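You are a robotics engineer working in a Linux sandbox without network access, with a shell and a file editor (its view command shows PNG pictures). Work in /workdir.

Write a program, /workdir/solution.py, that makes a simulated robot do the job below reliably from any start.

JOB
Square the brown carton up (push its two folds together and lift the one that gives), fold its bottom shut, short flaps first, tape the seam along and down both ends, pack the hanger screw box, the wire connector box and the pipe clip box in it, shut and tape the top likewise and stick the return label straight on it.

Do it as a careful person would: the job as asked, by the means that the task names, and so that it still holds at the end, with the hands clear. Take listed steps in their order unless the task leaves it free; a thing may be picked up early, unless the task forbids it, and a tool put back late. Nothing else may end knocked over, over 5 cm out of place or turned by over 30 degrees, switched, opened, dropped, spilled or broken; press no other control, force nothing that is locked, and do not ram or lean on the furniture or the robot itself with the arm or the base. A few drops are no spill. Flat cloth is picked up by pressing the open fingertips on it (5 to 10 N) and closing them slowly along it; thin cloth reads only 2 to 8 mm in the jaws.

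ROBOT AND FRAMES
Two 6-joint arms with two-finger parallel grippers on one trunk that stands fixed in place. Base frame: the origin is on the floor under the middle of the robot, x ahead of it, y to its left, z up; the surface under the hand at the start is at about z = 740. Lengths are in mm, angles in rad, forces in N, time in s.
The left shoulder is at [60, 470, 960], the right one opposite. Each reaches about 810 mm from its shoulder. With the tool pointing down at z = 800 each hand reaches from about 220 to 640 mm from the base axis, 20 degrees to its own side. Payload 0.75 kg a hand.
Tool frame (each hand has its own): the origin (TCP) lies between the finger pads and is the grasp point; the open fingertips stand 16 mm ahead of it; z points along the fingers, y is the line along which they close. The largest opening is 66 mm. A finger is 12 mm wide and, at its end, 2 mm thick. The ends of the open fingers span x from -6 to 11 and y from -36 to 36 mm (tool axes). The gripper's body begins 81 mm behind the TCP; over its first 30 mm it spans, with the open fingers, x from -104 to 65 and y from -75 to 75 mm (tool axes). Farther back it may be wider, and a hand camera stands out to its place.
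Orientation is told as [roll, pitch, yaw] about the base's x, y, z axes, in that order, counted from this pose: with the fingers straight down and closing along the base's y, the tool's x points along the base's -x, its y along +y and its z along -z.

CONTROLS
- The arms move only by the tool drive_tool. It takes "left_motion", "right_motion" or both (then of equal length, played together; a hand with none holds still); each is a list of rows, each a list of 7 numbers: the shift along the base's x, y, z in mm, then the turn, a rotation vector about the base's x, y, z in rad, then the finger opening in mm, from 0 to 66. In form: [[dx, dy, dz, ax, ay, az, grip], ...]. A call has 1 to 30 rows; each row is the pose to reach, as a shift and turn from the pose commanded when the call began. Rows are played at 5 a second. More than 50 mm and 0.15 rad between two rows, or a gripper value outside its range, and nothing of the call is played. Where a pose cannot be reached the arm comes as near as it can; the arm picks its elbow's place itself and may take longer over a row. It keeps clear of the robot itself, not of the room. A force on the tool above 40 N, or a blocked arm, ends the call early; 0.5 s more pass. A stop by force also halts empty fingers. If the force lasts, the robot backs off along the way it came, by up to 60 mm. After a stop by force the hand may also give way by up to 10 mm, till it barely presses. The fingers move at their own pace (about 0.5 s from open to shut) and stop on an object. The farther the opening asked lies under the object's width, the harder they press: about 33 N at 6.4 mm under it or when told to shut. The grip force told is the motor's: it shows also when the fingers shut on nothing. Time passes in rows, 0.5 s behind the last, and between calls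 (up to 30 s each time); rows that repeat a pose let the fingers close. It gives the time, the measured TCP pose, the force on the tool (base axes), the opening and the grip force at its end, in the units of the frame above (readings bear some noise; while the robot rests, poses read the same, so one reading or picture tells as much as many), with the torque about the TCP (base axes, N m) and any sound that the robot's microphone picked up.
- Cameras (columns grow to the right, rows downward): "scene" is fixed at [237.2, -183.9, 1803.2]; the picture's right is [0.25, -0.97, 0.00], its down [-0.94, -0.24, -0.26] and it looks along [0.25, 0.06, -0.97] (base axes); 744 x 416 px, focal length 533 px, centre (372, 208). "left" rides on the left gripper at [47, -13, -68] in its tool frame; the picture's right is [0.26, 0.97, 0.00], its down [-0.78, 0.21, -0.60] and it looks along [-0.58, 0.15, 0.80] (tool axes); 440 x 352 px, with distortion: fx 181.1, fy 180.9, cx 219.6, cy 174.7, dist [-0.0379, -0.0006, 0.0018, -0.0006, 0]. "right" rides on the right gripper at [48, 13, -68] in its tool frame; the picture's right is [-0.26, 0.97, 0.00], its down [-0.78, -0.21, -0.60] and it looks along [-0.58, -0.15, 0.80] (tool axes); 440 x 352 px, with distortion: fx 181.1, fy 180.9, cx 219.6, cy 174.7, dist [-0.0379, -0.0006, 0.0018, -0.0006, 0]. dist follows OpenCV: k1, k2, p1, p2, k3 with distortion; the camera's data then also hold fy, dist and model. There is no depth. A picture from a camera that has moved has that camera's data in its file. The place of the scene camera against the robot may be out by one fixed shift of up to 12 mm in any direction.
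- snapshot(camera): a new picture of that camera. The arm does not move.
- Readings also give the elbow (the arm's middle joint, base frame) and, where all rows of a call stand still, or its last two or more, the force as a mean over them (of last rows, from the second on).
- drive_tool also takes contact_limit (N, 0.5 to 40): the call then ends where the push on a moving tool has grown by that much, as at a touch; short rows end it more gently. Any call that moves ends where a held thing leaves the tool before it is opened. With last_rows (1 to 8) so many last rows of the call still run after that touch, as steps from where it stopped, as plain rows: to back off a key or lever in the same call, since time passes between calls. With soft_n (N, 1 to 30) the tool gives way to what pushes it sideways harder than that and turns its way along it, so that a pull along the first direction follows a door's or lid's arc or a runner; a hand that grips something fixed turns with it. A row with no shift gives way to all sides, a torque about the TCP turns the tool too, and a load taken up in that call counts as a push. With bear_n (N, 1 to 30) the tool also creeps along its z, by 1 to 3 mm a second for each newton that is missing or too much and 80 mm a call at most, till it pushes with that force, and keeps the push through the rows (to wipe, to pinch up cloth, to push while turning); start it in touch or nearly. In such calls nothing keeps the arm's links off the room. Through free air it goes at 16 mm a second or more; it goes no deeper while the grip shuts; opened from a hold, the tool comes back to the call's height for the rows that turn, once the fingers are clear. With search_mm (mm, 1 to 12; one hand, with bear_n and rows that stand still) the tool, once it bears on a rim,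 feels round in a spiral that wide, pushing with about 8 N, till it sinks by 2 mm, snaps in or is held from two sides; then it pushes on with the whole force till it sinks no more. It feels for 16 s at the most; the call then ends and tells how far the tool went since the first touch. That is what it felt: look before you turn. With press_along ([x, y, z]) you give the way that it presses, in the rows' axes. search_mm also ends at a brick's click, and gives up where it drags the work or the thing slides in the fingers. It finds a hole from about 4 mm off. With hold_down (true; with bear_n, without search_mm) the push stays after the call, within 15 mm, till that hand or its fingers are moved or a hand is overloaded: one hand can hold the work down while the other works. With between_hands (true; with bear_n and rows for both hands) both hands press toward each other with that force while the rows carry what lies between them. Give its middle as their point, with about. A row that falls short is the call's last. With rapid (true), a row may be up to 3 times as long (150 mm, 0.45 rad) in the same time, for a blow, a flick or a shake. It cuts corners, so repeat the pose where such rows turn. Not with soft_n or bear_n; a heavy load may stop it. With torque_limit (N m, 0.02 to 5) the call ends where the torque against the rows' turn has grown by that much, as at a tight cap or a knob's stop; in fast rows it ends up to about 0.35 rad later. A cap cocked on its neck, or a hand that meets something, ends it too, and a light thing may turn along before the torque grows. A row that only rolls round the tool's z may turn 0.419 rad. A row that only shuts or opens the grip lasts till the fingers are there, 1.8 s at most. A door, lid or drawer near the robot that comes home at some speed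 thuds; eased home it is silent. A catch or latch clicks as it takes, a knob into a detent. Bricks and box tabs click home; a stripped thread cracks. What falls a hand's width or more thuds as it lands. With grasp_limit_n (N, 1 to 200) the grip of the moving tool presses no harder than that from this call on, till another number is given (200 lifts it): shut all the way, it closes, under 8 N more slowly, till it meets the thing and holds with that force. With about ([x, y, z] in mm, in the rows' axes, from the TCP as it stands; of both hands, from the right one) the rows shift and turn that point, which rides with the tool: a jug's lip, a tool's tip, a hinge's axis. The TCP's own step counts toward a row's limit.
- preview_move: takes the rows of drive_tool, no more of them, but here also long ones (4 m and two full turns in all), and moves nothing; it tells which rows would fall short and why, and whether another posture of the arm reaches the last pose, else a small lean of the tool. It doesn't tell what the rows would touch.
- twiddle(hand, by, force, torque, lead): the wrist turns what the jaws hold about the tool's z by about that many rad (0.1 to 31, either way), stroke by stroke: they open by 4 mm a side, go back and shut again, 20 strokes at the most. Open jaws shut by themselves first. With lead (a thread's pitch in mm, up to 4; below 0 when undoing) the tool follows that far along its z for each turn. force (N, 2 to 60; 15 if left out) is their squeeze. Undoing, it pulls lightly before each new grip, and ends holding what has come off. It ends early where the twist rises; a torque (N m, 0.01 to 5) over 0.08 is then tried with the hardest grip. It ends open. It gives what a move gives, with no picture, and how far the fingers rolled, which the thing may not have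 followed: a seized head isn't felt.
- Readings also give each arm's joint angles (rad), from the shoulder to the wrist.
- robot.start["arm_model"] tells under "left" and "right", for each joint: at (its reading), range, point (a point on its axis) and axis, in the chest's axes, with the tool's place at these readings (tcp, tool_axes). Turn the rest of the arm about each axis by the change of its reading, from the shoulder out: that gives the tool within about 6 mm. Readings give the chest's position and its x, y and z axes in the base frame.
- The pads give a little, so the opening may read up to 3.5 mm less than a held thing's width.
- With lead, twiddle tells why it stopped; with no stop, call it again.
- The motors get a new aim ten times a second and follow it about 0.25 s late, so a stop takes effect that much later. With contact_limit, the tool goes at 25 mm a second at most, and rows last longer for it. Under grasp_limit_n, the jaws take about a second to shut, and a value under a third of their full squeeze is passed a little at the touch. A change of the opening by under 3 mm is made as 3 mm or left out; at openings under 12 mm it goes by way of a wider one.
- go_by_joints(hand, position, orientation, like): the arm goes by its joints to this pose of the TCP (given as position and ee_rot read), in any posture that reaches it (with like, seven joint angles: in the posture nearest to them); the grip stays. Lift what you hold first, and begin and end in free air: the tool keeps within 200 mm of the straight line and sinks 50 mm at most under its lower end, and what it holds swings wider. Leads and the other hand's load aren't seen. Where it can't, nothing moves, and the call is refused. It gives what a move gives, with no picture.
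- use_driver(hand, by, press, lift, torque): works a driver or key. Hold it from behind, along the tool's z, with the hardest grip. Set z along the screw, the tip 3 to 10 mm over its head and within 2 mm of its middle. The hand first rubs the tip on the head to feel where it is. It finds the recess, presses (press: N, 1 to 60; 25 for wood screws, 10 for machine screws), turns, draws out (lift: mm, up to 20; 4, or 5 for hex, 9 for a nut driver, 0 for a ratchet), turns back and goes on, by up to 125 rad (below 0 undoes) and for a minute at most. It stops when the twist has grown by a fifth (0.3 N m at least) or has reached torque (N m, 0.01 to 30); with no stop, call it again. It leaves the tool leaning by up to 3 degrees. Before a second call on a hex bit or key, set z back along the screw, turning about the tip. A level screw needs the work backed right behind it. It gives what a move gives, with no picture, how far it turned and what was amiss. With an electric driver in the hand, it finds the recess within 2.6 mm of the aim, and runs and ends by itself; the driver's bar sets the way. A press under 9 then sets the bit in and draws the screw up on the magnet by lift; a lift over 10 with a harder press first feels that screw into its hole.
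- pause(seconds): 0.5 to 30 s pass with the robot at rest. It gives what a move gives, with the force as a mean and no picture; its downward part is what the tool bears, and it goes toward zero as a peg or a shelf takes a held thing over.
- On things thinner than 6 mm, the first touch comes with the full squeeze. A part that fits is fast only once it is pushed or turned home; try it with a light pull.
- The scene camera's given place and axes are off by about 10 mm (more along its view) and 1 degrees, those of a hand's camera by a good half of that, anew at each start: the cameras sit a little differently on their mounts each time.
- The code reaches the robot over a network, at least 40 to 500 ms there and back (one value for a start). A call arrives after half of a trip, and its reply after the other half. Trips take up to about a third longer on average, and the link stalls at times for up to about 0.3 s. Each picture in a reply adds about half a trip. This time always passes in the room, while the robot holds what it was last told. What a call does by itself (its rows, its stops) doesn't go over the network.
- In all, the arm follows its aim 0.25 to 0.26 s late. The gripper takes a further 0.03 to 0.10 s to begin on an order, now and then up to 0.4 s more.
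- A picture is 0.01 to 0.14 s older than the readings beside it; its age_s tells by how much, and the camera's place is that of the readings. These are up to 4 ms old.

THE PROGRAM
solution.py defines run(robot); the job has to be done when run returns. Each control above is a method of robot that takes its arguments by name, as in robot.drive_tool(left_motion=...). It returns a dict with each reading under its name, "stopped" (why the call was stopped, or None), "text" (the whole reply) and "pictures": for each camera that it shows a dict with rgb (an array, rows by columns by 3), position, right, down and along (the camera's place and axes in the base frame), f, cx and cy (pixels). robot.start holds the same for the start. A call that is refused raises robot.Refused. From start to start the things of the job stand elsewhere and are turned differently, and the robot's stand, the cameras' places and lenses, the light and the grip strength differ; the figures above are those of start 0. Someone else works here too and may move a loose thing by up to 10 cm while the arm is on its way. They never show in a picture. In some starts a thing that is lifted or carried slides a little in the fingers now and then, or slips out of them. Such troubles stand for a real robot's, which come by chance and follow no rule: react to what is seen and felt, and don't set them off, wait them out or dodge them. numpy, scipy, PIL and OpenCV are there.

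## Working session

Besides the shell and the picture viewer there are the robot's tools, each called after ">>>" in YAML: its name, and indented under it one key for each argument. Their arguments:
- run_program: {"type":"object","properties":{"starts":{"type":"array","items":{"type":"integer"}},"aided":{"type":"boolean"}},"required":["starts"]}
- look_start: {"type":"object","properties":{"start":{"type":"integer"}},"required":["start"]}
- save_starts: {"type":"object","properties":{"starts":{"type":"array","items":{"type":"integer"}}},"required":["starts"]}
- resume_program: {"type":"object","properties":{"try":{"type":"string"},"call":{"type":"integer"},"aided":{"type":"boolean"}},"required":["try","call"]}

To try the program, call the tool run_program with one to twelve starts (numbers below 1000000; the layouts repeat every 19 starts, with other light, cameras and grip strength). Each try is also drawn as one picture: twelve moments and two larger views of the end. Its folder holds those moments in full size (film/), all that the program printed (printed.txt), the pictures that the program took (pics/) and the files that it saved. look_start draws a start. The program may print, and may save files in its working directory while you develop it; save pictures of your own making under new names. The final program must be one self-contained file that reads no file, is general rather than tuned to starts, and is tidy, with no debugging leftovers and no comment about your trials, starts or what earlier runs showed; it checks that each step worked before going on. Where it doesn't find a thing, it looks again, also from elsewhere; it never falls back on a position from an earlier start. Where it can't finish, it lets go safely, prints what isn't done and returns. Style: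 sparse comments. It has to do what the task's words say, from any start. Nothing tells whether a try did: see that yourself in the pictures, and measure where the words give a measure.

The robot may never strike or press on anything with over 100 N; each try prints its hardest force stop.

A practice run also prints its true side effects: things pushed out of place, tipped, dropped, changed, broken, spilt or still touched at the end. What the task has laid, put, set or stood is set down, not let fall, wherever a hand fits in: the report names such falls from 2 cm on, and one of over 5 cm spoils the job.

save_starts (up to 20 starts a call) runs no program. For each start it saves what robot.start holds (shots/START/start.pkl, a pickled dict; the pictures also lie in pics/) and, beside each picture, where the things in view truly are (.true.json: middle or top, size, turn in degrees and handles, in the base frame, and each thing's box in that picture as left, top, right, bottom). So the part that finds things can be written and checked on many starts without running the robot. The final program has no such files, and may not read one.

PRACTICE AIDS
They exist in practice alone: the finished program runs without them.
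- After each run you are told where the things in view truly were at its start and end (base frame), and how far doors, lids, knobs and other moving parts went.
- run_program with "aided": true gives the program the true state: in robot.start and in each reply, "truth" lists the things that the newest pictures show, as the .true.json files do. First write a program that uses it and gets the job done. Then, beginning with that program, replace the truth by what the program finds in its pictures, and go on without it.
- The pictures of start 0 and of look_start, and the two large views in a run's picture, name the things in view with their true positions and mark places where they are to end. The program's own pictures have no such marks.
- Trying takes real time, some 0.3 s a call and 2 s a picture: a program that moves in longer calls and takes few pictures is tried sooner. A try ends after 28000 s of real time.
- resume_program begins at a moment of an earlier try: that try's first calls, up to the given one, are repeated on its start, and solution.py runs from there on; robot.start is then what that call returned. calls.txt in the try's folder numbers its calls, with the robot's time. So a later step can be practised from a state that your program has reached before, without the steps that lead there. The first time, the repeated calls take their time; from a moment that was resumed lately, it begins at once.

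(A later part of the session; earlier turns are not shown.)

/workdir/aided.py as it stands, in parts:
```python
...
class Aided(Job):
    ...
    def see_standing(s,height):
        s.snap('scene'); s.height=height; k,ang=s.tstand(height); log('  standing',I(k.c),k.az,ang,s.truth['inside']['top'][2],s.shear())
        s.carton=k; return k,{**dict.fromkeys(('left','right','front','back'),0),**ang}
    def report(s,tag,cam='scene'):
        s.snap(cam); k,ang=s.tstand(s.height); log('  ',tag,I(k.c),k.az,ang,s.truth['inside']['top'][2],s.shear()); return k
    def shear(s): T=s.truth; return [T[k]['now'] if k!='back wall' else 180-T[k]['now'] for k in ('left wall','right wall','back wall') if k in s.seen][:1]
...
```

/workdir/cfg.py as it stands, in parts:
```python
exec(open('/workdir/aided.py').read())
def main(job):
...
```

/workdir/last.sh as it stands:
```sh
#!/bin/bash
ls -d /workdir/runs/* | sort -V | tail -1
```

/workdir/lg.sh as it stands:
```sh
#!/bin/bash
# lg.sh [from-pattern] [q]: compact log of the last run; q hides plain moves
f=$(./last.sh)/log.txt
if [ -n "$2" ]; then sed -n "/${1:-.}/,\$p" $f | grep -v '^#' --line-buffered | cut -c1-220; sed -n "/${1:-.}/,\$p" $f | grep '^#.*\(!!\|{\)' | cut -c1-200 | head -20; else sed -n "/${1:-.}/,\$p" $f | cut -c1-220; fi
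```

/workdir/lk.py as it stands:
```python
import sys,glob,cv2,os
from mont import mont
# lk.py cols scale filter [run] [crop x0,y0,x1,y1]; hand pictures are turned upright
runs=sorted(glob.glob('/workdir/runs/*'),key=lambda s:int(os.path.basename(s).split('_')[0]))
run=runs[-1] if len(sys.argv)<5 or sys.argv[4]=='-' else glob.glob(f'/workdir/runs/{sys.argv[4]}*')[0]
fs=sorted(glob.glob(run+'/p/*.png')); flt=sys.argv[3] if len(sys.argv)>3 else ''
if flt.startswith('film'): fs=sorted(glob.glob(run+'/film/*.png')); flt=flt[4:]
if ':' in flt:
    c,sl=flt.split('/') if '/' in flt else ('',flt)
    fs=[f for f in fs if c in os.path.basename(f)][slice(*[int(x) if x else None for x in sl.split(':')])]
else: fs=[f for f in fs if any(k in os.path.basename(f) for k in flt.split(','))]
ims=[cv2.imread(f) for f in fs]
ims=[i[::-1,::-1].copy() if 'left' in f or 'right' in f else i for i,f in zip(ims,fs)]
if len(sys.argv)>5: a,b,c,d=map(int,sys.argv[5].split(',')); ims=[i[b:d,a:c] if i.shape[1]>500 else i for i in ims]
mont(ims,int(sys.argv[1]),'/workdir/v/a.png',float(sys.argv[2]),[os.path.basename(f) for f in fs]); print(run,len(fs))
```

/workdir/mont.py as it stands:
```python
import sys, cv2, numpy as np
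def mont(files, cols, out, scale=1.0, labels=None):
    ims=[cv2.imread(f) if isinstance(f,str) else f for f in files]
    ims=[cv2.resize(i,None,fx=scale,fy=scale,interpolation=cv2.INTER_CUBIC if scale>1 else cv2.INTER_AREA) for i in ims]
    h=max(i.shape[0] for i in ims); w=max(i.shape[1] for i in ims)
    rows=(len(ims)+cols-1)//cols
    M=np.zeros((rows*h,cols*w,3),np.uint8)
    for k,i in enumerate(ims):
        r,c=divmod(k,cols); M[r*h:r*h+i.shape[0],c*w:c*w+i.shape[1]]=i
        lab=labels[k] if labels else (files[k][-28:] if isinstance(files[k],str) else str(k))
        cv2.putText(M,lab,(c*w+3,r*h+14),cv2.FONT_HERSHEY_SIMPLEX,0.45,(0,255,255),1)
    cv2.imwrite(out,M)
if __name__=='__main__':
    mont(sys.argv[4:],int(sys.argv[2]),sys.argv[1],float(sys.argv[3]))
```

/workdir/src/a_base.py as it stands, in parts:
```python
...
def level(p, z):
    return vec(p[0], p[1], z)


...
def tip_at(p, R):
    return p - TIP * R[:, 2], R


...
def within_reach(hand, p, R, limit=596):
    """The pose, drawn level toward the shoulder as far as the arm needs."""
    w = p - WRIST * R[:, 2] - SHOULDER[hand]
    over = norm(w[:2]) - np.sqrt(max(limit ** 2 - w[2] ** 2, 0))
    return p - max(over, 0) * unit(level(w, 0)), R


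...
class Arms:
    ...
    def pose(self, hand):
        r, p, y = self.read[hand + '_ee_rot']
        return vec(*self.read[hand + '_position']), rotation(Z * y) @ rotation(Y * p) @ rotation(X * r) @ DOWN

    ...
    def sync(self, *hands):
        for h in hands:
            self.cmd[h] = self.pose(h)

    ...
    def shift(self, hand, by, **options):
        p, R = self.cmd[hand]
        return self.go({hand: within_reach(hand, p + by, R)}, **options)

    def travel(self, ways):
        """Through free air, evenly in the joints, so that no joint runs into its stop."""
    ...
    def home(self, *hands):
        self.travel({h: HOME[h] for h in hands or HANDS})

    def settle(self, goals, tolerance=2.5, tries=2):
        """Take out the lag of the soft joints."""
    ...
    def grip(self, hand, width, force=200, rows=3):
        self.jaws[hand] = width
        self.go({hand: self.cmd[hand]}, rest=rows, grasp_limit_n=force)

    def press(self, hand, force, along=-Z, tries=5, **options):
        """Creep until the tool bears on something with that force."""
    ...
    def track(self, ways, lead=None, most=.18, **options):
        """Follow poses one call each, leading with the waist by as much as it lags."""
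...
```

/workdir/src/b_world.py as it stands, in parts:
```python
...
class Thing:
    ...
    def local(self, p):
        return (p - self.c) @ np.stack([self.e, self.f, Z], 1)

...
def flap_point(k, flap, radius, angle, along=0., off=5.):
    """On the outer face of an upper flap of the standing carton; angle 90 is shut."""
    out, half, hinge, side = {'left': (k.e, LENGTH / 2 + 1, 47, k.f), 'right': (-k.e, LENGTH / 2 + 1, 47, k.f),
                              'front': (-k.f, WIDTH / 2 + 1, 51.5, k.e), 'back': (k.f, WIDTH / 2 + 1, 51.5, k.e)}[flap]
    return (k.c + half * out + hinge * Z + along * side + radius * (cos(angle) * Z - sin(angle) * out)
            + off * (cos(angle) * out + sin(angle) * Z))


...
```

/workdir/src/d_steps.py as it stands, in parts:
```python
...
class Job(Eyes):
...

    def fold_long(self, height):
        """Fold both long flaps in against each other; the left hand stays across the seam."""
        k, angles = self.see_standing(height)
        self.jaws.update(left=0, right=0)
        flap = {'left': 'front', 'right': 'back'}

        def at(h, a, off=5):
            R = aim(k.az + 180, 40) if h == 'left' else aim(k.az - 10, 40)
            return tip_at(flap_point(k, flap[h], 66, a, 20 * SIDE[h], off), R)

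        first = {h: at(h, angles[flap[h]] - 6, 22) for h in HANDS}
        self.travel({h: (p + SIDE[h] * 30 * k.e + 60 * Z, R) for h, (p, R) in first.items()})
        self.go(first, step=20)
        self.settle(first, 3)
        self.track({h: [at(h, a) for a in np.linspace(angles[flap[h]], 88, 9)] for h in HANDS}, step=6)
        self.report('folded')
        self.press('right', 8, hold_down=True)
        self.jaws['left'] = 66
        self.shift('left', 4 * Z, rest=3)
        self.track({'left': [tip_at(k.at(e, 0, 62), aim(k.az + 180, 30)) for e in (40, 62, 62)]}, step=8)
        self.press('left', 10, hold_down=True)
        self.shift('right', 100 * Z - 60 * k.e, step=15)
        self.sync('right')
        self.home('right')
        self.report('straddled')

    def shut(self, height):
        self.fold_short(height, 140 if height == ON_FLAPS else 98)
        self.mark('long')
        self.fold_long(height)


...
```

```bash
cd /workdir && ls runs/051_start5/film | head -20; python3 lk.py 3 0.7 film0:12
```

```text
00_171s.png
01_180s.png
02_191s.png
03_210s.png
04_217s.png
05_229s.png
06_229s.png
07_239s.png
08_252s.png
09_266s.png
10_266s.png
11_266s.png
/workdir/runs/051_start5 12
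```

View /workdir/v/a.png

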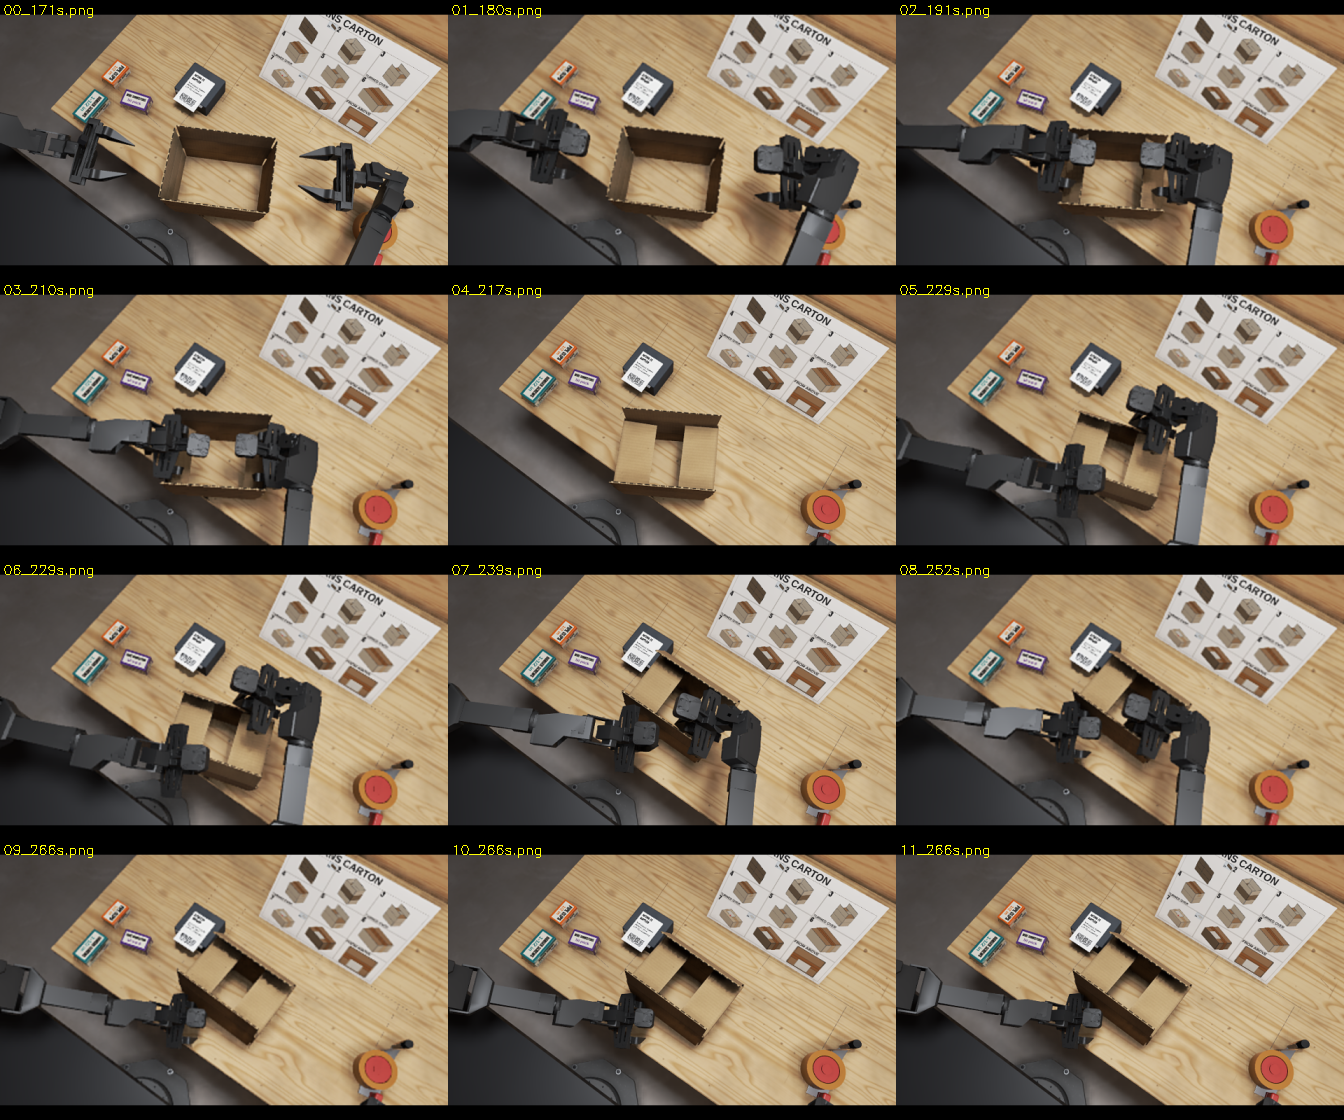

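```bash
cd /workdir && python3 - <<'E'
s=open('src/d_steps.py').read()
old=s[s.index("    def fold_long(self, height):"):s.index("    def shut(self, height):")]
new='''    def swing_flap(self, hand, flap, start, along, R):
        k = self.carton
        self.jaws[hand] = 0

        def at(a, off=5):
            return tip_at(flap_point(k, flap, 68, a, along, off), R)

        p = at(start - 6, 22)[0]
        self.travel({hand: (p + SIDE[hand] * 70 * k.e + 50 * Z, R)})
        self.go({hand: within_reach(hand, p, R)}, step=20)
        self.settle({hand: (p, R)}, 4, 1)
        self.track({hand: [at(a) for a in (*np.linspace(start, 88, 9), 88)]}, step=6)

    def fold_long(self, height):
        """One hand weighs the carton down while the other folds; the left one stays across the seam."""
        k, angles = self.see_standing(height)
        self.jaws['left'] = 36
        p, R = tip_at(flap_point(k, 'left', 24, 90, -42), aim(k.az + 180, 58))
        self.travel({'left': (p + 70 * Z + 70 * k.e, R)})
        self.go({'left': (p + 25 * Z, R)}, step=20)
        self.settle({'left': (p + 18 * Z, R)}, 4)
        self.press('left', 13, hold_down=True)
        self.swing_flap('right', 'back', angles['back'], 62, aim(k.az - 25, 36))
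        self.press('right', 12, hold_down=True)
        self.report('back')
        self.shift('left', 40 * Z + 60 * k.e, step=15)
        self.sync('left')
        self.swing_flap('left', 'front', angles['front'], 88, aim(k.az + 190, 40))
        self.report('front')
        self.jaws['left'] = 66
        self.shift('left', 6 * Z + 10 * k.e, rest=3)
        self.track({'left': [tip_at(k.at(100, 0, 64), aim(k.az + 180, 35))] * 3}, step=8)
        self.press('left', 10, hold_down=True)
        self.shift('right', 100 * Z - 60 * k.e, step=15)
        self.sync('right')
        self.home('right')
        self.report('straddled')

'''
s=s.replace(old,new)
open('src/d_steps.py','w').write(s)
s=open('aided.py').read()
s=s.replace("log('  ',tag,I(k.c),k.az,ang,","log('  ',tag,I(k.c) if 'inside' in s.seen else '?',k.az,ang,")
open('aided.py','w').write(s)
E
```

```text
(no output)
```

>>> resume_program:
  try: "050_start5"
  call: 116
  aided: true

```text
start 5: the program ran to its end; ended at 287 s after 45 calls; force stops 0; side effects: rt carton back bottom is still touched; rt carton front bottom is still touched; picture: runs/052_start5/film.png
truly, at the start (base frame, mm): hanger screw box middle [398.0, 162.0, 760.0], turned 84.0 degrees; brown carton inside top [475.0, -165.0, 828.0], turned -90.0 degrees; wire connector box middle [503.0, 227.0, 760.0], turned -74.0 degrees; pipe clip box middle [512.0, 92.0, 758.0], turned 139.0 degrees; return label middle [620.0, 80.0, 815.0], turned -90.0 degrees; brown carton left bottom flap middle [430.0, -130.0, 749.0], turned to 0.0 degrees (shut 90.0, open 0.0); brown carton front bottom flap middle [426.0, -165.0, 742.0], turned to 0.0 degrees (shut 90.0, open 0.0); brown carton left wall middle [520.0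, -130.0, 749.0], turned to 2.0 degrees (shut 90.0, open 0.0); brown carton back bottom flap middle [426.0, -335.0, 752.0], turned to 0.0 degrees (shut 90.0, open 0.0); brown carton back wall middle [520.0, -335.0, 752.0], turned to 178.0 degrees (shut 90.0, open 0.0); brown carton left top flap middle [610.0, -130.0, 749.0], turned to 0.0 degrees (shut 90.0, open 0.0); brown carton front top flap middle [614.0, -165.0, 742.0], turned to 0.0 degrees (shut 90.0, open 0.0); label feeder middle [646.0, 80.0, 777.0], turned -90.0 degrees; brown carton back top flap middle [614.0, -335.0, 752.0], turned to 0.0 degrees (shut 90.0, open 0.0)
truly, at the end (base frame, mm): brown carton middle [258.0, -171.0, 863.0], turned -76.0 degrees; hanger screw box middle [407.0, 331.0, 760.0], turned 180.0 degrees; brown carton inside top [334.0, -150.0, 920.0], turned -76.0 degrees; wire connector box middle [503.0, 227.0, 760.0], turned -74.0 degrees; pipe clip box middle [543.0, 345.0, 758.0], turned 179.0 degrees; return label middle [620.0, 80.0, 815.0], turned -90.0 degrees; brown carton left bottom flap middle [314.0, -77.0, 919.0], turned to 89.5 degrees (shut 90.0, open 0.0); brown carton back bottom flap middle [376.0, -146.0, 938.0], turned to 84.3 degrees (shut 90.0, open 0.0); brown carton left wall middle [314.0, -35.0, 872.0], turned to 87.7 degrees (shut 90.0, open 0.0); brown carton front bottom flap middle [286.0, -162.0, 935.0], turned to 67.1 degrees (shut 90.0, open 0.0); brown carton back wall middle [426.0, -136.0, 890.0], turned to 92.3 degrees (shut 90.0, open 0.0); brown carton right bottom flap middle [355.0, -229.0, 926.0], turned to 90.0 degrees (shut 90.0, open 0.0); brown carton left top flap middle [328.0, -33.0, 783.0], turned to -2.3 degrees (shut 90.0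, open 0.0); brown carton back top flap middle [442.0, -136.0, 798.0], turned to -1.0 degrees (shut 90.0, open 0.0); brown carton right wall middle [371.0, -272.0, 881.0], turned to 87.7 degrees (shut 90.0, open 0.0); brown carton front top flap middle [274.0, -171.0, 770.0], turned to 0.5 degrees (shut 90.0, open 0.0)
truly, parts that move: brown carton left bottom flap turns from 90 (shut) to 0 (open) degrees: 0 at the start, 0 to 113.2 on the way, 89.5 at the end; brown carton front bottom flap turns from 90 (shut) to 0 (open) degrees: 0 at the start, -1.3 to 74.9 on the way, 67.1 at the end; brown carton left wall turns from 90 (shut) to 0 (open) degrees: 2 at the start, 2 to 92.1 on the way, 87.7 at the end; brown carton back bottom flap turns from 90 (shut) to 0 (open) degrees: 0 at the start, 0 to 90.3 on the way, 84.3 at the end; brown carton back wall turns from 90 (shut) to 0 (open) degrees: 178 at the start, 87.9 to 178 on the way, 92.3 at the end; brown carton left top flap turns from 90 (shut) to 0 (open) degrees: 0 at the start, -2.3 to 14.4 on the way, -2.3 at the end; brown carton front top flap turns from 90 (shut) to 0 (open) degrees: 0 at the start, 0 to 2.1 on the way, 0.5 at the end; brown carton back top flap turns from 90 (shut) to 0 (open) degrees: 0 at the start, -6.8 to 2.2 on the way, -1 at the end
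```

```bash
cd /workdir && ./lg.sh; python3 lk.py 3 0.7 film6:12
```

```text
== fold_long @call 116 pics 10 clock 217 real 0
  standing (428,-142,875) 120.0 {'left': 97.2, 'right': 98.0, 'front': 0.0, 'back': 0.0} 921.0 [87.7]
#118 L(299,-2,1025) lag(2,-4,-19) F(-0,-2,3) g36
#119 L(332,-58,972) lag(5,-9,-12) F(-2,9,4) g36
#120 L(336,-68,953) lag(5,-8,-11) F(-3,8,4) g36
#121 L(341,-75,925) lag(0,-1,16) F(1,2,12) g36 bear13
#122 L(341,-76,925) lag(-0,-0,-0) F(1,5,14) g36 bear13
#123 R(528,-107,1056) lag(-2,3,-1) F(-19,-11,-8) g0
#124 R(505,-46,1000) lag(-8,5,4) F(18,10,6) g0
#125 R(499,-42,1001) lag(-10,7,8) F(22,13,6) g0
#126 R(482,-53,1000) lag(-5,1,7) F(19,13,4) g0
#127 R(472,-62,1000) lag(-9,6,7) F(20,11,4) g0
#128 R(461,-68,1000) lag(-14,10,4) F(19,9,4) g0
#129 R(449,-73,999) lag(-16,12,0) F(19,8,6) g0
#130 R(437,-76,994) lag(-17,13,-3) F(16,8,6) g0
#131 R(426,-78,986) lag(-14,10,-3) F(15,6,6) g0
#132 R(422,-79,984) lag(-15,6,-13) F(16,8,9) g0
#133 R(416,-81,975) lag(-11,4,-15) F(12,7,11) g0
#134 R(414,-82,963) lag(-9,2,-16) F(11,6,10) g0
#135 R(414,-82,963) lag(-6,-1,-16) F(4,4,7) g0
#136 R(415,-81,960) lag(-7,-3,-13) F(8,5,16) g0 bear12
#137 R(415,-81,960) lag(-7,-3,0) F(5,4,15) g0 bear12
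   back (380,-145,875) 106.0 {'left': 111.0, 'right': 89.3, 'front': -1.0, 'back': 73.8} 922.0 [92.1]
#139 L(310,-20,938) lag(0,-4,27) F(5,-8,-2) g36
#140 L(241,-52,1040) lag(2,-2,14) F(0,-1,-6) g0
#141 L(271,-114,1004) lag(6,-1,-0) F(-5,14,-2) g0
#142 L(276,-117,1005) lag(9,-0,-1) F(-5,16,-2) g0
#143 L(282,-111,996) lag(16,7,11) F(3,-20,1) g0
#144 L(290,-105,995) lag(34,15,11) F(0,-20,1) g0
#145 L(310,-95,993) lag(42,20,10) F(-2,-15,0) g0
#146 L(344,-78,993) lag(28,15,6) F(0,-16,3) g0
#147 L(350,-74,988) lag(19,11,3) F(2,-16,3) g0
#148 L(353,-72,981) lag(15,9,1) F(3,-13,5) g0
#149 L(356,-70,974) lag(15,8,-3) F(-1,-6,2) g0
#150 L(358,-68,968) lag(16,9,-9) F(-1,-6,7) g0
#151 L(372,-60,955) lag(5,2,-9) F(1,-3,6) g0
#152 L(376,-58,955) lag(-9,-6,-9) F(1,3,6) g0
   front (374,-126,875) 103.0 {'left': 90.1, 'right': 90.0, 'front': 72.4, 'back': 90.3} 919.0 [87.7]
#154 L(393,-37,955) lag(-31,-18,-2) F(12,-9,6) g64
#155 L(391,-32,958) lag(-18,-15,-6) F(-5,16,0) g65
#156 L(391,-33,958) lag(-35,-25,-6) F(1,13,2) g65
#157 L(390,-33,959) lag(-52,-34,-6) F(3,18,3) g65
#158 L(390,-39,957) lag(-52,-28,-5) F(7,12,11) g64 bear10
#159 R(438,-135,1013) lag(-1,-0,47) F(1,1,-7) g0
#160 R(295,-470,1110) lag(-5,0,-20) F(8,1,3) g0
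   straddled (334,-150,875) 104.0 {'left': 89.5, 'right': 90.0, 'front': 67.1, 'back': 84.3} 920.0 [87.7]
== end @call 161 pics 14 clock 287 real 83
/workdir/runs/052_start5 6
```

View /workdir/v/a.png

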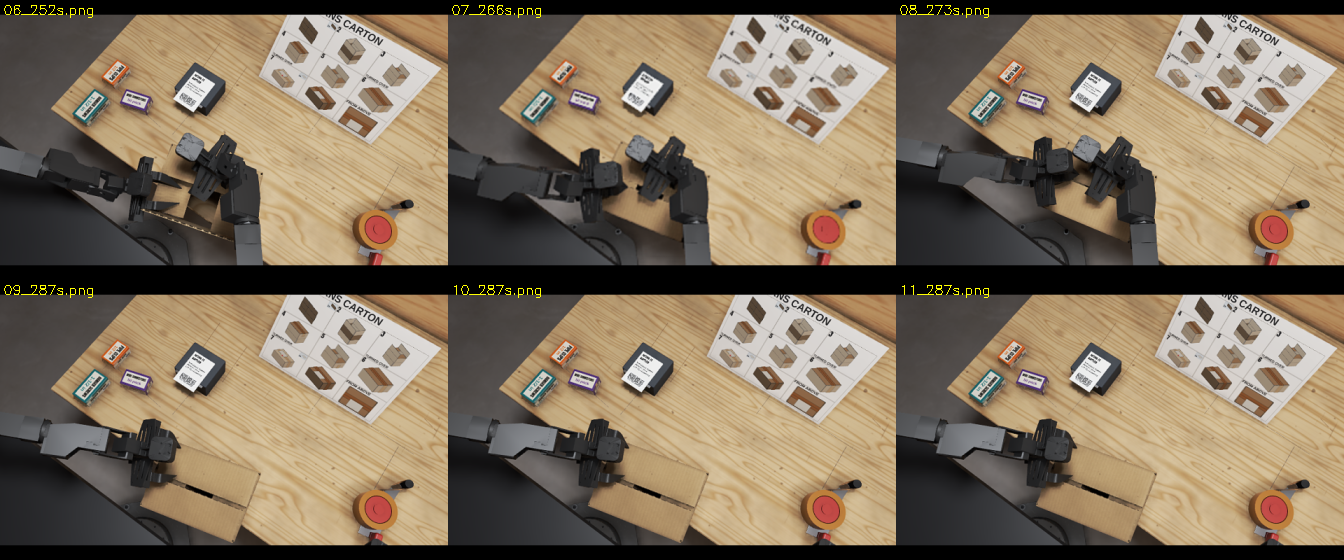

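```bash
cd /workdir && python3 - <<'E'
s=open('src/d_steps.py').read()
old=s[s.index("    def swing_flap(self"):s.index("    def shut(self, height):")]
new='''    def pinch_flap(self, hand, flap, angle, along, R):
        """Anchor the carton by a standing flap."""
        self.jaws[hand] = 66
        p = tip_at(flap_point(self.carton, flap, 62, angle, along, 0), R)[0]
        self.travel({hand: (p + 70 * Z, R)})
        self.go({hand: (p + 8 * Z, R)}, step=20)
        self.settle({hand: (p, R)}, 2)
        self.grip(hand, 0)
        self.press(hand, 8, tries=1, hold_down=True)

    def swing_flap(self, hand, flap, start, along, R):
        self.jaws[hand] = 0

        def at(a, off=5):
            return tip_at(flap_point(self.carton, flap, 68, a, along, off), R)

        p = at(start - 6, 22)[0]
        self.travel({hand: within_reach(hand, p + 60 * Z, R)})
        self.go({hand: within_reach(hand, p, R)}, step=20)
        self.settle({hand: (p, R)}, 4, 1)
        self.track({hand: [at(a) for a in (*np.linspace(start, 88, 9), 88)]}, step=6)

    def fold_long(self, height):
        """One hand holds the carton while the other folds; the left one stays across the seam."""
        k, angles = self.see_standing(height)
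        self.pinch_flap('right', 'front', angles['front'], -35, aim(k.az, 28))
        self.report('pinched')
        self.swing_flap('left', 'back', angles['back'], 35, aim(k.az + 192, 38))
        self.press('left', 14, hold_down=True)
        self.report('back')
        self.sync('right')
        self.grip('right', 66)
        self.shift('right', 60 * Z, step=20)
        self.swing_flap('right', 'front', angles['front'], -15, aim(k.az - 50, 40))
        self.press('right', 10, hold_down=True)
        self.report('front')
        self.sync('left')
        self.jaws['left'] = 66
        self.track({'left': [tip_at(k.at(e, 0, 66), aim(k.az + 180, 32)) for e in (42, 55, 65)]}, step=8)
        self.press('left', 10, hold_down=True)
        self.shift('right', 100 * Z - 60 * k.e, step=15)
        self.sync('right')
        self.home('right')
        self.report('straddled')

'''
s=s.replace(old,new)
open('src/d_steps.py','w').write(s)
E
```

```text
(no output)
```

>>> resume_program:
  try: "050_start5"
  call: 116
  aided: true

```text
start 5: the program ran to its end; ended at 288 s after 47 calls; force stops 0; side effects: rt carton left bottom is still touched; rt carton back bottom is still touched; rt carton front bottom is still touched; picture: runs/053_start5/film.png
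truly, at the start (base frame, mm): hanger screw box middle [398.0, 162.0, 760.0], turned 84.0 degrees; brown carton inside top [475.0, -165.0, 828.0], turned -90.0 degrees; wire connector box middle [503.0, 227.0, 760.0], turned -74.0 degrees; pipe clip box middle [512.0, 92.0, 758.0], turned 139.0 degrees; return label middle [620.0, 80.0, 815.0], turned -90.0 degrees; brown carton left bottom flap middle [430.0, -130.0, 749.0], turned to 0.0 degrees (shut 90.0, open 0.0); brown carton front bottom flap middle [426.0, -165.0, 742.0], turned to 0.0 degrees (shut 90.0, open 0.0); brown carton left wall middle [520.0, -130.0, 749.0], turned to 2.0 degrees (shut 90.0, open 0.0); brown carton back bottom flap middle [426.0, -335.0, 752.0], turned to 0.0 degrees (shut 90.0, open 0.0); brown carton back wall middle [520.0, -335.0, 752.0], turned to 178.0 degrees (shut 90.0, open 0.0); brown carton left top flap middle [610.0, -130.0, 749.0], turned to 0.0 degrees (shut 90.0, open 0.0); brown carton front top flap middle [614.0, -165.0, 742.0], turned to 0.0 degrees (shut 90.0, open 0.0); label feeder middle [646.0, 80.0, 777.0], turned -90.0 degrees; brown carton back top flap middle [614.0, -335.0, 752.0], turned to 0.0 degrees (shut 90.0, open 0.0)
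truly, at the end (base frame, mm): brown carton middle [396.0, -151.0, 882.0], turned -33.0 degrees; hanger screw box middle [407.0, 331.0, 760.0], turned 180.0 degrees; brown carton inside top [441.0, -77.0, 926.0], turned -33.0 degrees; wire connector box middle [503.0, 227.0, 760.0], turned -74.0 degrees; pipe clip box middle [543.0, 345.0, 758.0], turned 179.0 degrees; return label middle [620.0, 80.0, 815.0], turned -90.0 degrees; brown carton left bottom flap middle [377.0, -37.0, 918.0], turned to 97.5 degrees (shut 90.0, open 0.0); brown carton front bottom flap middle [385.0, -159.0, 973.0], turned to -17.0 degrees (shut 90.0, open 0.0); brown carton left wall middle [344.0, -14.0, 875.0], turned to 87.8 degrees (shut 90.0, open 0.0); brown carton back bottom flap middle [477.0, -30.0, 966.0], turned to 40.0 degrees (shut 90.0, open 0.0); brown carton right bottom flap middle [510.0, -120.0, 934.0], turned to 89.3 degrees (shut 90.0, open 0.0); brown carton back wall middle [496.0, -9.0, 883.0], turned to 92.2 degrees (shut 90.0, open 0.0); brown carton front top flap middle [402.0, -154.0, 788.0], turned to 0.8 degrees (shut 90.0, open 0.0); brown carton left top flap middle [350.0, -17.0, 785.0], turned to 1.4 degrees (shut 90.0, open 0.0); brown carton right wall middle [548.0, -146.0, 890.0], turned to 87.8 degrees (shut 90.0, open 0.0); brown carton back top flap middle [497.0, -18.0, 790.0], turned to 9.5 degrees (shut 90.0, open 0.0)
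truly, parts that move: brown carton left bottom flap turns from 90 (shut) to 0 (open) degrees: 0 at the start, 0 to 97.5 on the way, 97.5 at the end; brown carton front bottom flap turns from 90 (shut) to 0 (open) degrees: 0 at the start, -17.2 to 3.8 on the way, -17 at the end; brown carton left wall turns from 90 (shut) to 0 (open) degrees: 2 at the start, 2 to 88.7 on the way, 87.8 at the end; brown carton back bottom flap turns from 90 (shut) to 0 (open) degrees: 0 at the start, 0 to 56.3 on the way, 40 at the end; brown carton back wall turns from 90 (shut) to 0 (open) degrees: 178 at the start, 91.3 to 178 on the way, 92.2 at the end; brown carton left top flap turns from 90 (shut) to 0 (open) degrees: 0 at the start, 0 to 2.7 on the way, 1.4 at the end; brown carton front top flap turns from 90 (shut) to 0 (open) degrees: 0 at the start, -10.2 to 3.2 on the way, 0.8 at the end; brown carton back top flap turns from 90 (shut) to 0 (open) degrees: 0 at the start, 0 to 17.8 on the way, 9.5 at the end
```

```bash
cd /workdir && ./lg.sh; python3 lk.py 3 0.7 film6:12
```

```text
== fold_long @call 116 pics 10 clock 217 real 0
  standing (428,-142,875) 120.0 {'left': 97.2, 'right': 98.0, 'front': 0.0, 'back': 0.0} 921.0 [87.7]
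#118 R(374,-226,1078) lag(1,4,-5) F(-9,-4,-4) g66
#119 R(377,-224,1021) lag(-2,2,-10) F(2,1,4) g66
#120 R(375,-223,1003) lag(-2,4,-10) F(2,-1,5) g66
#121 R(375,-222,1002) lag(-2,2,-10) F(2,-0,6) g2
#122 R(376,-221,1002) lag(-4,2,-9) F(4,-1,14) g2 bear8
   pinched (428,-142,875) 120.0 {'left': 96.6, 'right': 97.1, 'front': 0.5, 'back': 0.0} 921.0 [87.7]
#124 L(485,-28,1076) lag(4,-2,-11) F(-13,14,-6) g0
#125 L(500,-43,1022) lag(3,-4,-17) F(2,-2,4) g0
#126 L(508,-43,1003) lag(-1,-8,-16) F(-13,16,-2) g0
#127 L(498,-43,1003) lag(-15,-16,4) F(16,-14,3) g0
#128 L(483,-52,1005) lag(-27,-25,2) F(19,-17,5) g0
#129 L(460,-68,1005) lag(-28,-24,-1) F(16,-13,4) g0
#130 L(448,-75,997) lag(-29,-23,2) F(19,-19,5) g0
#131 L(443,-77,994) lag(-34,-26,-3) F(16,-14,6) g0
#132 L(412,-96,989) lag(-15,-14,-7) F(7,-12,1) g0
#133 L(404,-99,976) lag(3,-4,-4) F(8,-14,3) g0
#134 L(417,-91,964) lag(4,-4,-4) F(8,-12,2) g0
#135 L(414,-93,955) lag(6,-2,-9) F(6,-14,6) g0
#136 L(414,-92,954) lag(9,-1,-8) F(-5,4,-0) g0
#137 L(412,-97,952) lag(10,4,-5) F(-1,-5,15) g0 bear14
#138 L(412,-97,952) lag(10,4,0) F(0,-7,16) g0 bear14
   back (430,-138,875) 121.0 {'left': 88.6, 'right': 89.3, 'front': -2.9, 'back': 37.4} 921.0 [87.7]
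#140 R(374,-222,995) lag(2,2,7) F(0,-0,4) g66
#141 R(374,-222,1042) lag(2,1,20) F(1,1,-6) g66
#142 R(333,-222,1053) lag(-0,0,11) F(9,4,3) g0
#143 R(330,-224,998) lag(2,2,6) F(1,-0,5) g0
#144 R(332,-223,998) lag(3,2,12) F(3,1,2) g0
#145 R(348,-213,994) lag(5,3,12) F(-8,-3,-3) g0
#146 R(359,-207,994) lag(6,3,12) F(-9,-5,-3) g0
#147 R(371,-202,993) lag(6,3,10) F(-11,-6,0) g0
#148 R(380,-196,987) lag(7,4,11) F(-10,-8,2) g0
#149 R(389,-192,980) lag(7,5,11) F(-12,-8,3) g0
#150 R(397,-188,971) lag(7,6,11) F(-12,-9,3) g0
#151 R(403,-184,958) lag(7,6,13) F(-12,-8,2) g0
#152 R(409,-181,950) lag(5,6,8) F(-13,-11,7) g0
#153 R(415,-178,947) lag(-0,5,-1) F(-12,-11,14) g0
#154 R(415,-178,947) lag(-2,7,-1) F(-13,-10,13) g0
#155 R(416,-177,947) lag(-2,7,-1) F(-13,-12,14) g0 bear10
   front (479,-100,875) 134.0 {'left': 95.7, 'right': 89.3, 'front': -7.3, 'back': 52.4} 918.0 [87.7]
#157 L(411,-91,939) lag(-8,-7,15) F(-6,17,2) g66
#158 L(389,-95,940) lag(-0,3,14) F(11,-12,10) g65
#159 L(380,-87,941) lag(11,9,14) F(9,-13,9) g65
#160 L(381,-88,941) lag(10,10,14) F(10,-12,12) g65 bear10
#161 R(440,-221,1007) lag(4,-1,40) F(1,2,-8) g0
#162 R(295,-472,1105) lag(-5,2,-15) F(8,-1,4) g0
   straddled (441,-77,875) 147.0 {'left': 97.5, 'right': 89.3, 'front': -17.0, 'back': 40.0} 926.0 [87.8]
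== end @call 163 pics 15 clock 287 real 90
/workdir/runs/053_start5 6
```

```bash
cd /workdir && python3 - <<'E'
s=open('src/d_steps.py').read()
old=s[s.index("    def swing_flap(self"):s.index("    def shut(self, height):")]
new='''    def swing_flap(self, hand, flap, start, along, R, force):
        """Push a long flap over; the aim stays within its radius, as the soft arm catches up by jumps."""
        k = self.carton
        inward = k.f if flap == 'front' else -k.f
        hinge = flap_point(k, flap, 0, 0, along, 0)
        self.jaws[hand] = 0
        p = tip_at(flap_point(k, flap, 64, start - 6, along, 22), R)[0]
        self.travel({hand: within_reach(hand, p + 60 * Z, R)})
        self.go({hand: within_reach(hand, p + 8 * Z, R)}, step=20)
        self.settle({hand: (p, R)}, 4, 1)
        sag = (self.cmd[hand][0] - self.pose(hand)[0])[2]
        lead = 12 if hand == 'left' else 3
        self.go({hand: [tip_at(hinge + (d + lead) * inward + (z + sag) * Z, R)
                        for d, z in ((15, 60), (45, 52), (62, 32), (68, 10))]}, step=5)
        self.press(hand, force, hold_down=True)

    def straddle(self, along, force=10):
        """Hold both long flaps down with the left hand."""
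        k = self.carton
        self.jaws['left'] = 66
        p, R = tip_at(k.at(along, 0, 56), aim(k.az + 180, 32))
        self.go({'left': (p + 30 * Z, R)}, step=15)
        self.settle({'left': (p + 22 * Z, R)}, 3, 3)
        self.press('left', force, hold_down=True)

    def fold_long(self, height):
        """One hand holds the carton while the other folds; the left one stays across the seam."""
        k, angles = self.see_standing(height)
        self.pinch_flap('right', 'front', angles['front'], -35, aim(k.az, 28))
        self.swing_flap('left', 'back', angles['back'], 35, aim(k.az + 192, 38), 14)
        self.report('back')
        self.sync('right')
        self.grip('right', 66)
        self.shift('right', 60 * Z, step=20)
        self.swing_flap('right', 'front', angles['front'], -15, aim(k.az - 50, 45), 5)
        self.report('front')
        way = k.at(-15, 18) - self.tip('right')
        self.shift('right', level(way, 0), step=5, bear_n=2, press_along=[0, 0, -1])
        self.press('right', 9, hold_down=True)
        self.report('across')
        self.sync('left')
        self.shift('left', 45 * Z, step=15)
        self.straddle(65)
        self.shift('right', 100 * Z - 60 * k.e, step=15)
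        self.sync('right')
        self.home('right')
        self.report('straddled')

'''
s=s.replace(old,new)
open('src/d_steps.py','w').write(s)
E
```

```text
(no output)
```

>>> resume_program:
  try: "050_start5"
  call: 116
  aided: true

```text
start 5: the program ran to its end; ended at 292 s after 37 calls; force stops 0; side effects: rt carton front bottom is still touched; rt carton back bottom is still touched; picture: runs/054_start5/film.png
truly, at the start (base frame, mm): hanger screw box middle [398.0, 162.0, 760.0], turned 84.0 degrees; brown carton inside top [475.0, -165.0, 828.0], turned -90.0 degrees; wire connector box middle [503.0, 227.0, 760.0], turned -74.0 degrees; pipe clip box middle [512.0, 92.0, 758.0], turned 139.0 degrees; return label middle [620.0, 80.0, 815.0], turned -90.0 degrees; brown carton left bottom flap middle [430.0, -130.0, 749.0], turned to 0.0 degrees (shut 90.0, open 0.0); brown carton front bottom flap middle [426.0, -165.0, 742.0], turned to 0.0 degrees (shut 90.0, open 0.0); brown carton left wall middle [520.0, -130.0, 749.0], turned to 2.0 degrees (shut 90.0, open 0.0); brown carton back bottom flap middle [426.0, -335.0, 752.0], turned to 0.0 degrees (shut 90.0, open 0.0); brown carton back wall middle [520.0, -335.0, 752.0], turned to 178.0 degrees (shut 90.0, open 0.0); brown carton left top flap middle [610.0, -130.0, 749.0], turned to 0.0 degrees (shut 90.0, open 0.0); brown carton front top flap middle [614.0, -165.0, 742.0], turned to 0.0 degrees (shut 90.0, open 0.0); label feeder middle [646.0, 80.0, 777.0], turned -90.0 degrees; brown carton back top flap middle [614.0, -335.0, 752.0], turned to 0.0 degrees (shut 90.0, open 0.0)
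truly, at the end (base frame, mm): brown carton middle [443.0, -131.0, 876.0], turned -13.0 degrees; hanger screw box middle [407.0, 331.0, 760.0], turned 180.0 degrees; brown carton inside top [462.0, -46.0, 921.0], turned -13.0 degrees; wire connector box middle [503.0, 227.0, 760.0], turned -74.0 degrees; pipe clip box middle [543.0, 345.0, 758.0], turned 179.0 degrees; return label middle [620.0, 80.0, 815.0], turned -90.0 degrees; brown carton left bottom flap middle [388.0, -31.0, 924.0], turned to 88.6 degrees (shut 90.0, open 0.0); brown carton front bottom flap middle [442.0, -135.0, 970.0], turned to -5.7 degrees (shut 90.0, open 0.0); brown carton left wall middle [346.0, -20.0, 876.0], turned to 87.7 degrees (shut 90.0, open 0.0); brown carton back bottom flap middle [480.0, 3.0, 952.0], turned to 54.5 degrees (shut 90.0, open 0.0); brown carton right bottom flap middle [542.0, -63.0, 924.0], turned to 89.2 degrees (shut 90.0, open 0.0); brown carton back wall middle [487.0, 37.0, 876.0], turned to 92.3 degrees (shut 90.0, open 0.0); brown carton left top flap middle [347.0, -21.0, 786.0], turned to 1.3 degrees (shut 90.0, open 0.0); brown carton front top flap middle [443.0, -132.0, 783.0], turned to -0.4 degrees (shut 90.0, open 0.0); brown carton right wall middle [584.0, -74.0, 876.0], turned to 87.7 degrees (shut 90.0, open 0.0); brown carton back top flap middle [486.0, 31.0, 782.0], turned to 7.8 degrees (shut 90.0, open 0.0)
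truly, parts that move: brown carton left bottom flap turns from 90 (shut) to 0 (open) degrees: 0 at the start, 0 to 109.4 on the way, 88.6 at the end; brown carton front bottom flap turns from 90 (shut) to 0 (open) degrees: 0 at the start, -9.4 to 2.2 on the way, -5.7 at the end; brown carton left wall turns from 90 (shut) to 0 (open) degrees: 2 at the start, 2 to 88.3 on the way, 87.7 at the end; brown carton back bottom flap turns from 90 (shut) to 0 (open) degrees: 0 at the start, 0 to 90.3 on the way, 54.5 at the end; brown carton back wall turns from 90 (shut) to 0 (open) degrees: 178 at the start, 91.7 to 178 on the way, 92.3 at the end; brown carton left top flap turns from 90 (shut) to 0 (open) degrees: 0 at the start, 0 to 1.4 on the way, 1.3 at the end; brown carton front top flap turns from 90 (shut) to 0 (open) degrees: 0 at the start, -2.5 to 2.9 on the way, -0.4 at the end; brown carton back top flap turns from 90 (shut) to 0 (open) degrees: 0 at the start, -0.8 to 7.8 on the way, 7.8 at the end
```

```bash
cd /workdir && ./lg.sh "#123"; python3 lk.py 3 0.7 film6:12
```

```text
#123 L(487,-30,1073) lag(3,-1,-13) F(-13,15,-8) g0
#124 L(501,-43,1026) lag(2,-4,-18) F(1,-2,4) g0
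#125 L(508,-44,1005) lag(-2,-7,-22) F(-5,8,4) g0
#126 L(421,-89,953) lag(-12,-12,-25) F(5,-4,7) g0
#127 L(421,-91,947) lag(-12,-10,-19) F(3,-2,16) g0 bear14
#128 L(421,-92,947) lag(-12,-10,0) F(1,-0,17) g0 bear14
   back (425,-142,875) 121.0 {'left': 90.0, 'right': 90.0, 'front': 1.8, 'back': 90.3} 921.0 [87.7]
#130 R(375,-223,996) lag(0,0,4) F(1,0,3) g66
#131 R(375,-223,1042) lag(1,0,19) F(1,1,-6) g66
#132 R(332,-223,1049) lag(0,0,10) F(8,4,3) g0
#133 R(330,-223,1004) lag(2,0,3) F(1,-0,5) g0
#134 R(333,-223,999) lag(2,0,3) F(1,-1,6) g0
#135 R(413,-176,942) lag(5,3,9) F(-6,-4,2) g0
#136 R(419,-174,936) lag(0,1,15) F(-0,-2,7) g0 bear5
#137 R(419,-174,936) lag(0,1,0) F(-2,-2,8) g0 bear5
   front (466,-84,875) 154.0 {'left': 109.4, 'right': 89.7, 'front': -9.0, 'back': 89.0} 925.0 [87.7]
#139 R(443,-160,928) lag(4,4,9) F(-11,-6,1) g0 bear2
#140 R(447,-158,897) lag(1,2,31) F(3,-0,4) g0 bear9
#141 R(449,-156,876) lag(-2,0,22) F(-2,-4,11) g0 bear9
#142 R(449,-156,876) lag(-2,0,0) F(-2,-5,12) g0 bear9
   across (464,-58,875) 165.0 {'left': 108.4, 'right': 89.7, 'front': -8.9, 'back': 71.5} 926.0 [87.7]
#144 L(413,-89,929) lag(6,-1,31) F(1,0,-5) g0
#145 L(382,-83,946) lag(10,5,28) F(6,-10,-4) g66
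#146 L(387,-80,964) lag(14,7,31) F(5,-10,-2) g66
#147 L(392,-80,972) lag(13,8,26) F(10,-18,1) g66
#148 L(391,-78,971) lag(13,8,22) F(11,-20,2) g66
#149 L(390,-80,955) lag(13,10,37) F(7,-12,10) g65 bear10
#150 L(390,-81,954) lag(14,11,1) F(5,-8,14) g64 bear10
#151 R(472,-208,934) lag(6,-0,41) F(1,2,-7) g0
#152 R(298,-468,1102) lag(-8,-2,-12) F(2,1,-5) g0
   straddled (462,-46,875) 167.0 {'left': 88.6, 'right': 89.2, 'front': -5.7, 'back': 54.5} 921.0 [87.7]
== end @call 153 pics 15 clock 292 real 103
/workdir/runs/054_start5 6
```

```bash
cd /workdir && python3 - <<'E'
s=open('src/d_steps.py').read()
old=s[s.index("    def swing_flap(self"):s.index("    def shut(self, height):")]
new='''    def swing_flap(self, flap, start, R):
        """Push a long flap over; the aim stays within its radius, as the soft arm catches up by jumps."""
        k = self.carton
        inward = k.f if flap == 'front' else -k.f
        hinge = flap_point(k, flap, 0, 0, 65, 0)
        p = tip_at(flap_point(k, flap, 64, start - 6, 65, 22), R)[0]
        self.travel({'left': within_reach('left', p + 60 * Z, R)})
        self.go({'left': within_reach('left', p + 8 * Z, R)}, step=20)
        self.settle({'left': (p, R)}, 4, 1)
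        sag = (self.cmd['left'][0] - self.pose('left')[0])[2]
        self.go({'left': [tip_at(hinge + d * inward + (z + sag) * Z, R)
                          for d, z in ((27, 60), (57, 52), (74, 32), (80, 10))]}, step=6)
        self.press('left', 10, hold_down=True)

    def fold_long(self, height):
        """The stiffer right arm holds the carton, the left one folds and then stays across the seam."""
        k, angles = self.see_standing(height)
        self.jaws['left'] = 0
        self.pinch_flap('right', 'front', angles['front'], 10, aim(k.az, 28))
        self.swing_flap('back', angles['back'], aim(k.az + 192, 38))
        self.report('back')
        self.sync('right')
        self.grip('right', 66)
        self.shift('right', 60 * Z, step=20)
        self.jaws['right'] = 36
        p, R = tip_at(k.at(12, 38, 56), aim(k.az - 10, 36))
        self.go({'right': [(p + 115 * Z, R), (p + 25 * Z, R)]}, step=25)
        self.settle({'right': (p + 15 * Z, R)}, 4, 1)
        self.press('right', 14, hold_down=True)
        self.sync('left')
        self.shift('left', 130 * Z + 20 * k.e)
        self.swing_flap('front', angles['front'], aim(k.az + 180, 38))
        self.report('front')
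        self.sync('left')
        self.jaws['left'] = 66
        self.shift('left', (10 - k.local(self.tip('left'))[1]) * k.f + 8 * Z, step=15, rest=3)
        self.press('left', 10, hold_down=True)
        self.sync('right')
        self.shift('right', 100 * Z - 60 * k.e, step=15)
        self.home('right')
        self.report('straddled')
        log(k.local(self.tip('left')))

'''
s=s.replace(old,new)
open('src/d_steps.py','w').write(s)
E
```

```text
(no output)
```

>>> resume_program:
  try: "050_start5"
  call: 116
  aided: true

```text
start 5: the program ran to its end; ended at 282 s after 32 calls; force stops 0; side effects: rt carton front bottom is still touched; picture: runs/055_start5/film.png
truly, at the start (base frame, mm): hanger screw box middle [398.0, 162.0, 760.0], turned 84.0 degrees; brown carton inside top [475.0, -165.0, 828.0], turned -90.0 degrees; wire connector box middle [503.0, 227.0, 760.0], turned -74.0 degrees; pipe clip box middle [512.0, 92.0, 758.0], turned 139.0 degrees; return label middle [620.0, 80.0, 815.0], turned -90.0 degrees; brown carton left bottom flap middle [430.0, -130.0, 749.0], turned to 0.0 degrees (shut 90.0, open 0.0); brown carton front bottom flap middle [426.0, -165.0, 742.0], turned to 0.0 degrees (shut 90.0, open 0.0); brown carton left wall middle [520.0, -130.0, 749.0], turned to 2.0 degrees (shut 90.0, open 0.0); brown carton back bottom flap middle [426.0, -335.0, 752.0], turned to 0.0 degrees (shut 90.0, open 0.0); brown carton back wall middle [520.0, -335.0, 752.0], turned to 178.0 degrees (shut 90.0, open 0.0); brown carton left top flap middle [610.0, -130.0, 749.0], turned to 0.0 degrees (shut 90.0, open 0.0); brown carton front top flap middle [614.0, -165.0, 742.0], turned to 0.0 degrees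 (shut 90.0, open 0.0); label feeder middle [646.0, 80.0, 777.0], turned -90.0 degrees; brown carton back top flap middle [614.0, -335.0, 752.0], turned to 0.0 degrees (shut 90.0, open 0.0)
truly, at the end (base frame, mm): brown carton middle [356.0, -176.0, 876.0], turned -74.0 degrees; hanger screw box middle [407.0, 331.0, 760.0], turned 180.0 degrees; brown carton inside top [440.0, -152.0, 921.0], turned -74.0 degrees; wire connector box middle [503.0, 227.0, 760.0], turned -74.0 degrees; pipe clip box middle [543.0, 345.0, 758.0], turned 179.0 degrees; return label middle [620.0, 80.0, 815.0], turned -90.0 degrees; brown carton front bottom flap middle [381.0, -169.0, 962.0], turned to 36.5 degrees (shut 90.0, open 0.0); brown carton left bottom flap middle [419.0, -73.0, 924.0], turned to 88.9 degrees (shut 90.0, open 0.0); brown carton left wall middle [405.0, -32.0, 876.0], turned to 92.1 degrees (shut 90.0, open 0.0); brown carton back bottom flap middle [488.0, -131.0, 953.0], turned to 53.3 degrees (shut 90.0, open 0.0); brown carton right bottom flap middle [459.0, -225.0, 924.0], turned to 89.3 degrees (shut 90.0, open 0.0); brown carton front top flap middle [356.0, -176.0, 783.0], turned to 0.2 degrees (shut 90.0, open 0.0); brown carton back wall middle [521.0, -122.0, 876.0], turned to 87.9 degrees (shut 90.0, open 0.0); brown carton left top flap middle [405.0, -33.0, 786.0], turned to 1.4 degrees (shut 90.0, open 0.0); brown carton right wall middle [473.0, -266.0, 876.0], turned to 92.1 degrees (shut 90.0, open 0.0); brown carton back top flap middle [516.0, -123.0, 783.0], turned to 6.8 degrees (shut 90.0, open 0.0)
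truly, parts that move: brown carton left bottom flap turns from 90 (shut) to 0 (open) degrees: 0 at the start, 0 to 97.2 on the way, 88.9 at the end; brown carton front bottom flap turns from 90 (shut) to 0 (open) degrees: 0 at the start, 0 to 36.5 on the way, 36.5 at the end; brown carton left wall turns from 90 (shut) to 0 (open) degrees: 2 at the start, 2 to 92.1 on the way, 92.1 at the end; brown carton back bottom flap turns from 90 (shut) to 0 (open) degrees: 0 at the start, 0 to 90.3 on the way, 53.3 at the end; brown carton back wall turns from 90 (shut) to 0 (open) degrees: 178 at the start, 87.9 to 178 on the way, 87.9 at the end; brown carton left top flap turns from 90 (shut) to 0 (open) degrees: 0 at the start, 0 to 1.4 on the way, 1.4 at the end; brown carton front top flap turns from 90 (shut) to 0 (open) degrees: 0 at the start, -1.3 to 2.6 on the way, 0.2 at the end; brown carton back top flap turns from 90 (shut) to 0 (open) degrees: 0 at the start, 0 to 14.2 on the way, 6.8 at the end
```

```bash
cd /workdir && ./lg.sh "#123"; python3 lk.py 3 0.7 film6:12
```

```text
#123 L(486,-17,1072) lag(3,-4,-12) F(-13,13,-6) g0
#124 L(489,-17,1009) lag(-1,-4,-0) F(14,-16,4) g0
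#125 L(491,-18,1008) lag(-4,-7,-8) F(9,-9,4) g0
#126 L(397,-69,967) lag(-3,-7,-26) F(2,-2,7) g0
#127 L(396,-70,947) lag(-2,-6,-6) F(1,-2,10) g0 bear10
#128 L(396,-70,947) lag(-2,-5,0) F(-0,1,13) g0 bear10
   back (426,-139,875) 122.0 {'left': 90.0, 'right': 90.0, 'front': 1.2, 'back': 90.3} 921.0 [87.7]
#130 R(352,-182,995) lag(2,0,6) F(1,-1,4) g66
#131 R(351,-182,1041) lag(2,0,20) F(0,-0,-7) g66
#132 R(455,-122,962) lag(3,1,7) F(2,0,5) g36
#133 R(457,-120,956) lag(4,-0,10) F(4,2,4) g36
#134 R(461,-118,946) lag(0,-2,20) F(7,1,17) g35 bear14
#135 R(461,-118,946) lag(0,-2,0) F(6,1,17) g35 bear14
#136 L(385,-54,1038) lag(5,3,38) F(1,-2,-5) g0
#137 L(280,-138,1040) lag(11,3,21) F(-6,18,-6) g0
#138 L(282,-138,975) lag(9,3,34) F(6,-19,1) g0
#139 L(293,-135,998) lag(8,4,36) F(6,-17,1) g0
#140 L(333,-111,998) lag(52,30,-13) F(-6,-9,20) g0
#141 L(340,-106,996) lag(46,26,-11) F(-8,-2,14) g0 bear10
#142 L(340,-106,996) lag(45,25,0) F(-8,-2,14) g0 bear10
   front (432,-138,875) 119.0 {'left': 90.0, 'right': 90.1, 'front': 25.7, 'back': 90.3} 921.0 [89.5]
#144 L(336,-105,992) lag(64,34,12) F(-1,3,5) g66 !!stopped in row 5 (left hand): the arm was blocked (hand on something o
#145 L(338,-108,990) lag(-2,3,2) F(1,-4,12) g66 bear10
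#146 R(500,-173,1046) lag(3,-3,-0) F(-15,-5,-5) g36
#147 R(291,-464,1098) lag(-1,-6,-8) F(7,1,3) g36
   straddled (440,-152,875) 106.0 {'left': 88.9, 'right': 89.3, 'front': 36.5, 'back': 53.3} 921.0 [92.1]
[ 63.6 -63.9 100.8]
== end @call 148 pics 14 clock 282 real 76
/workdir/runs/055_start5 6
```

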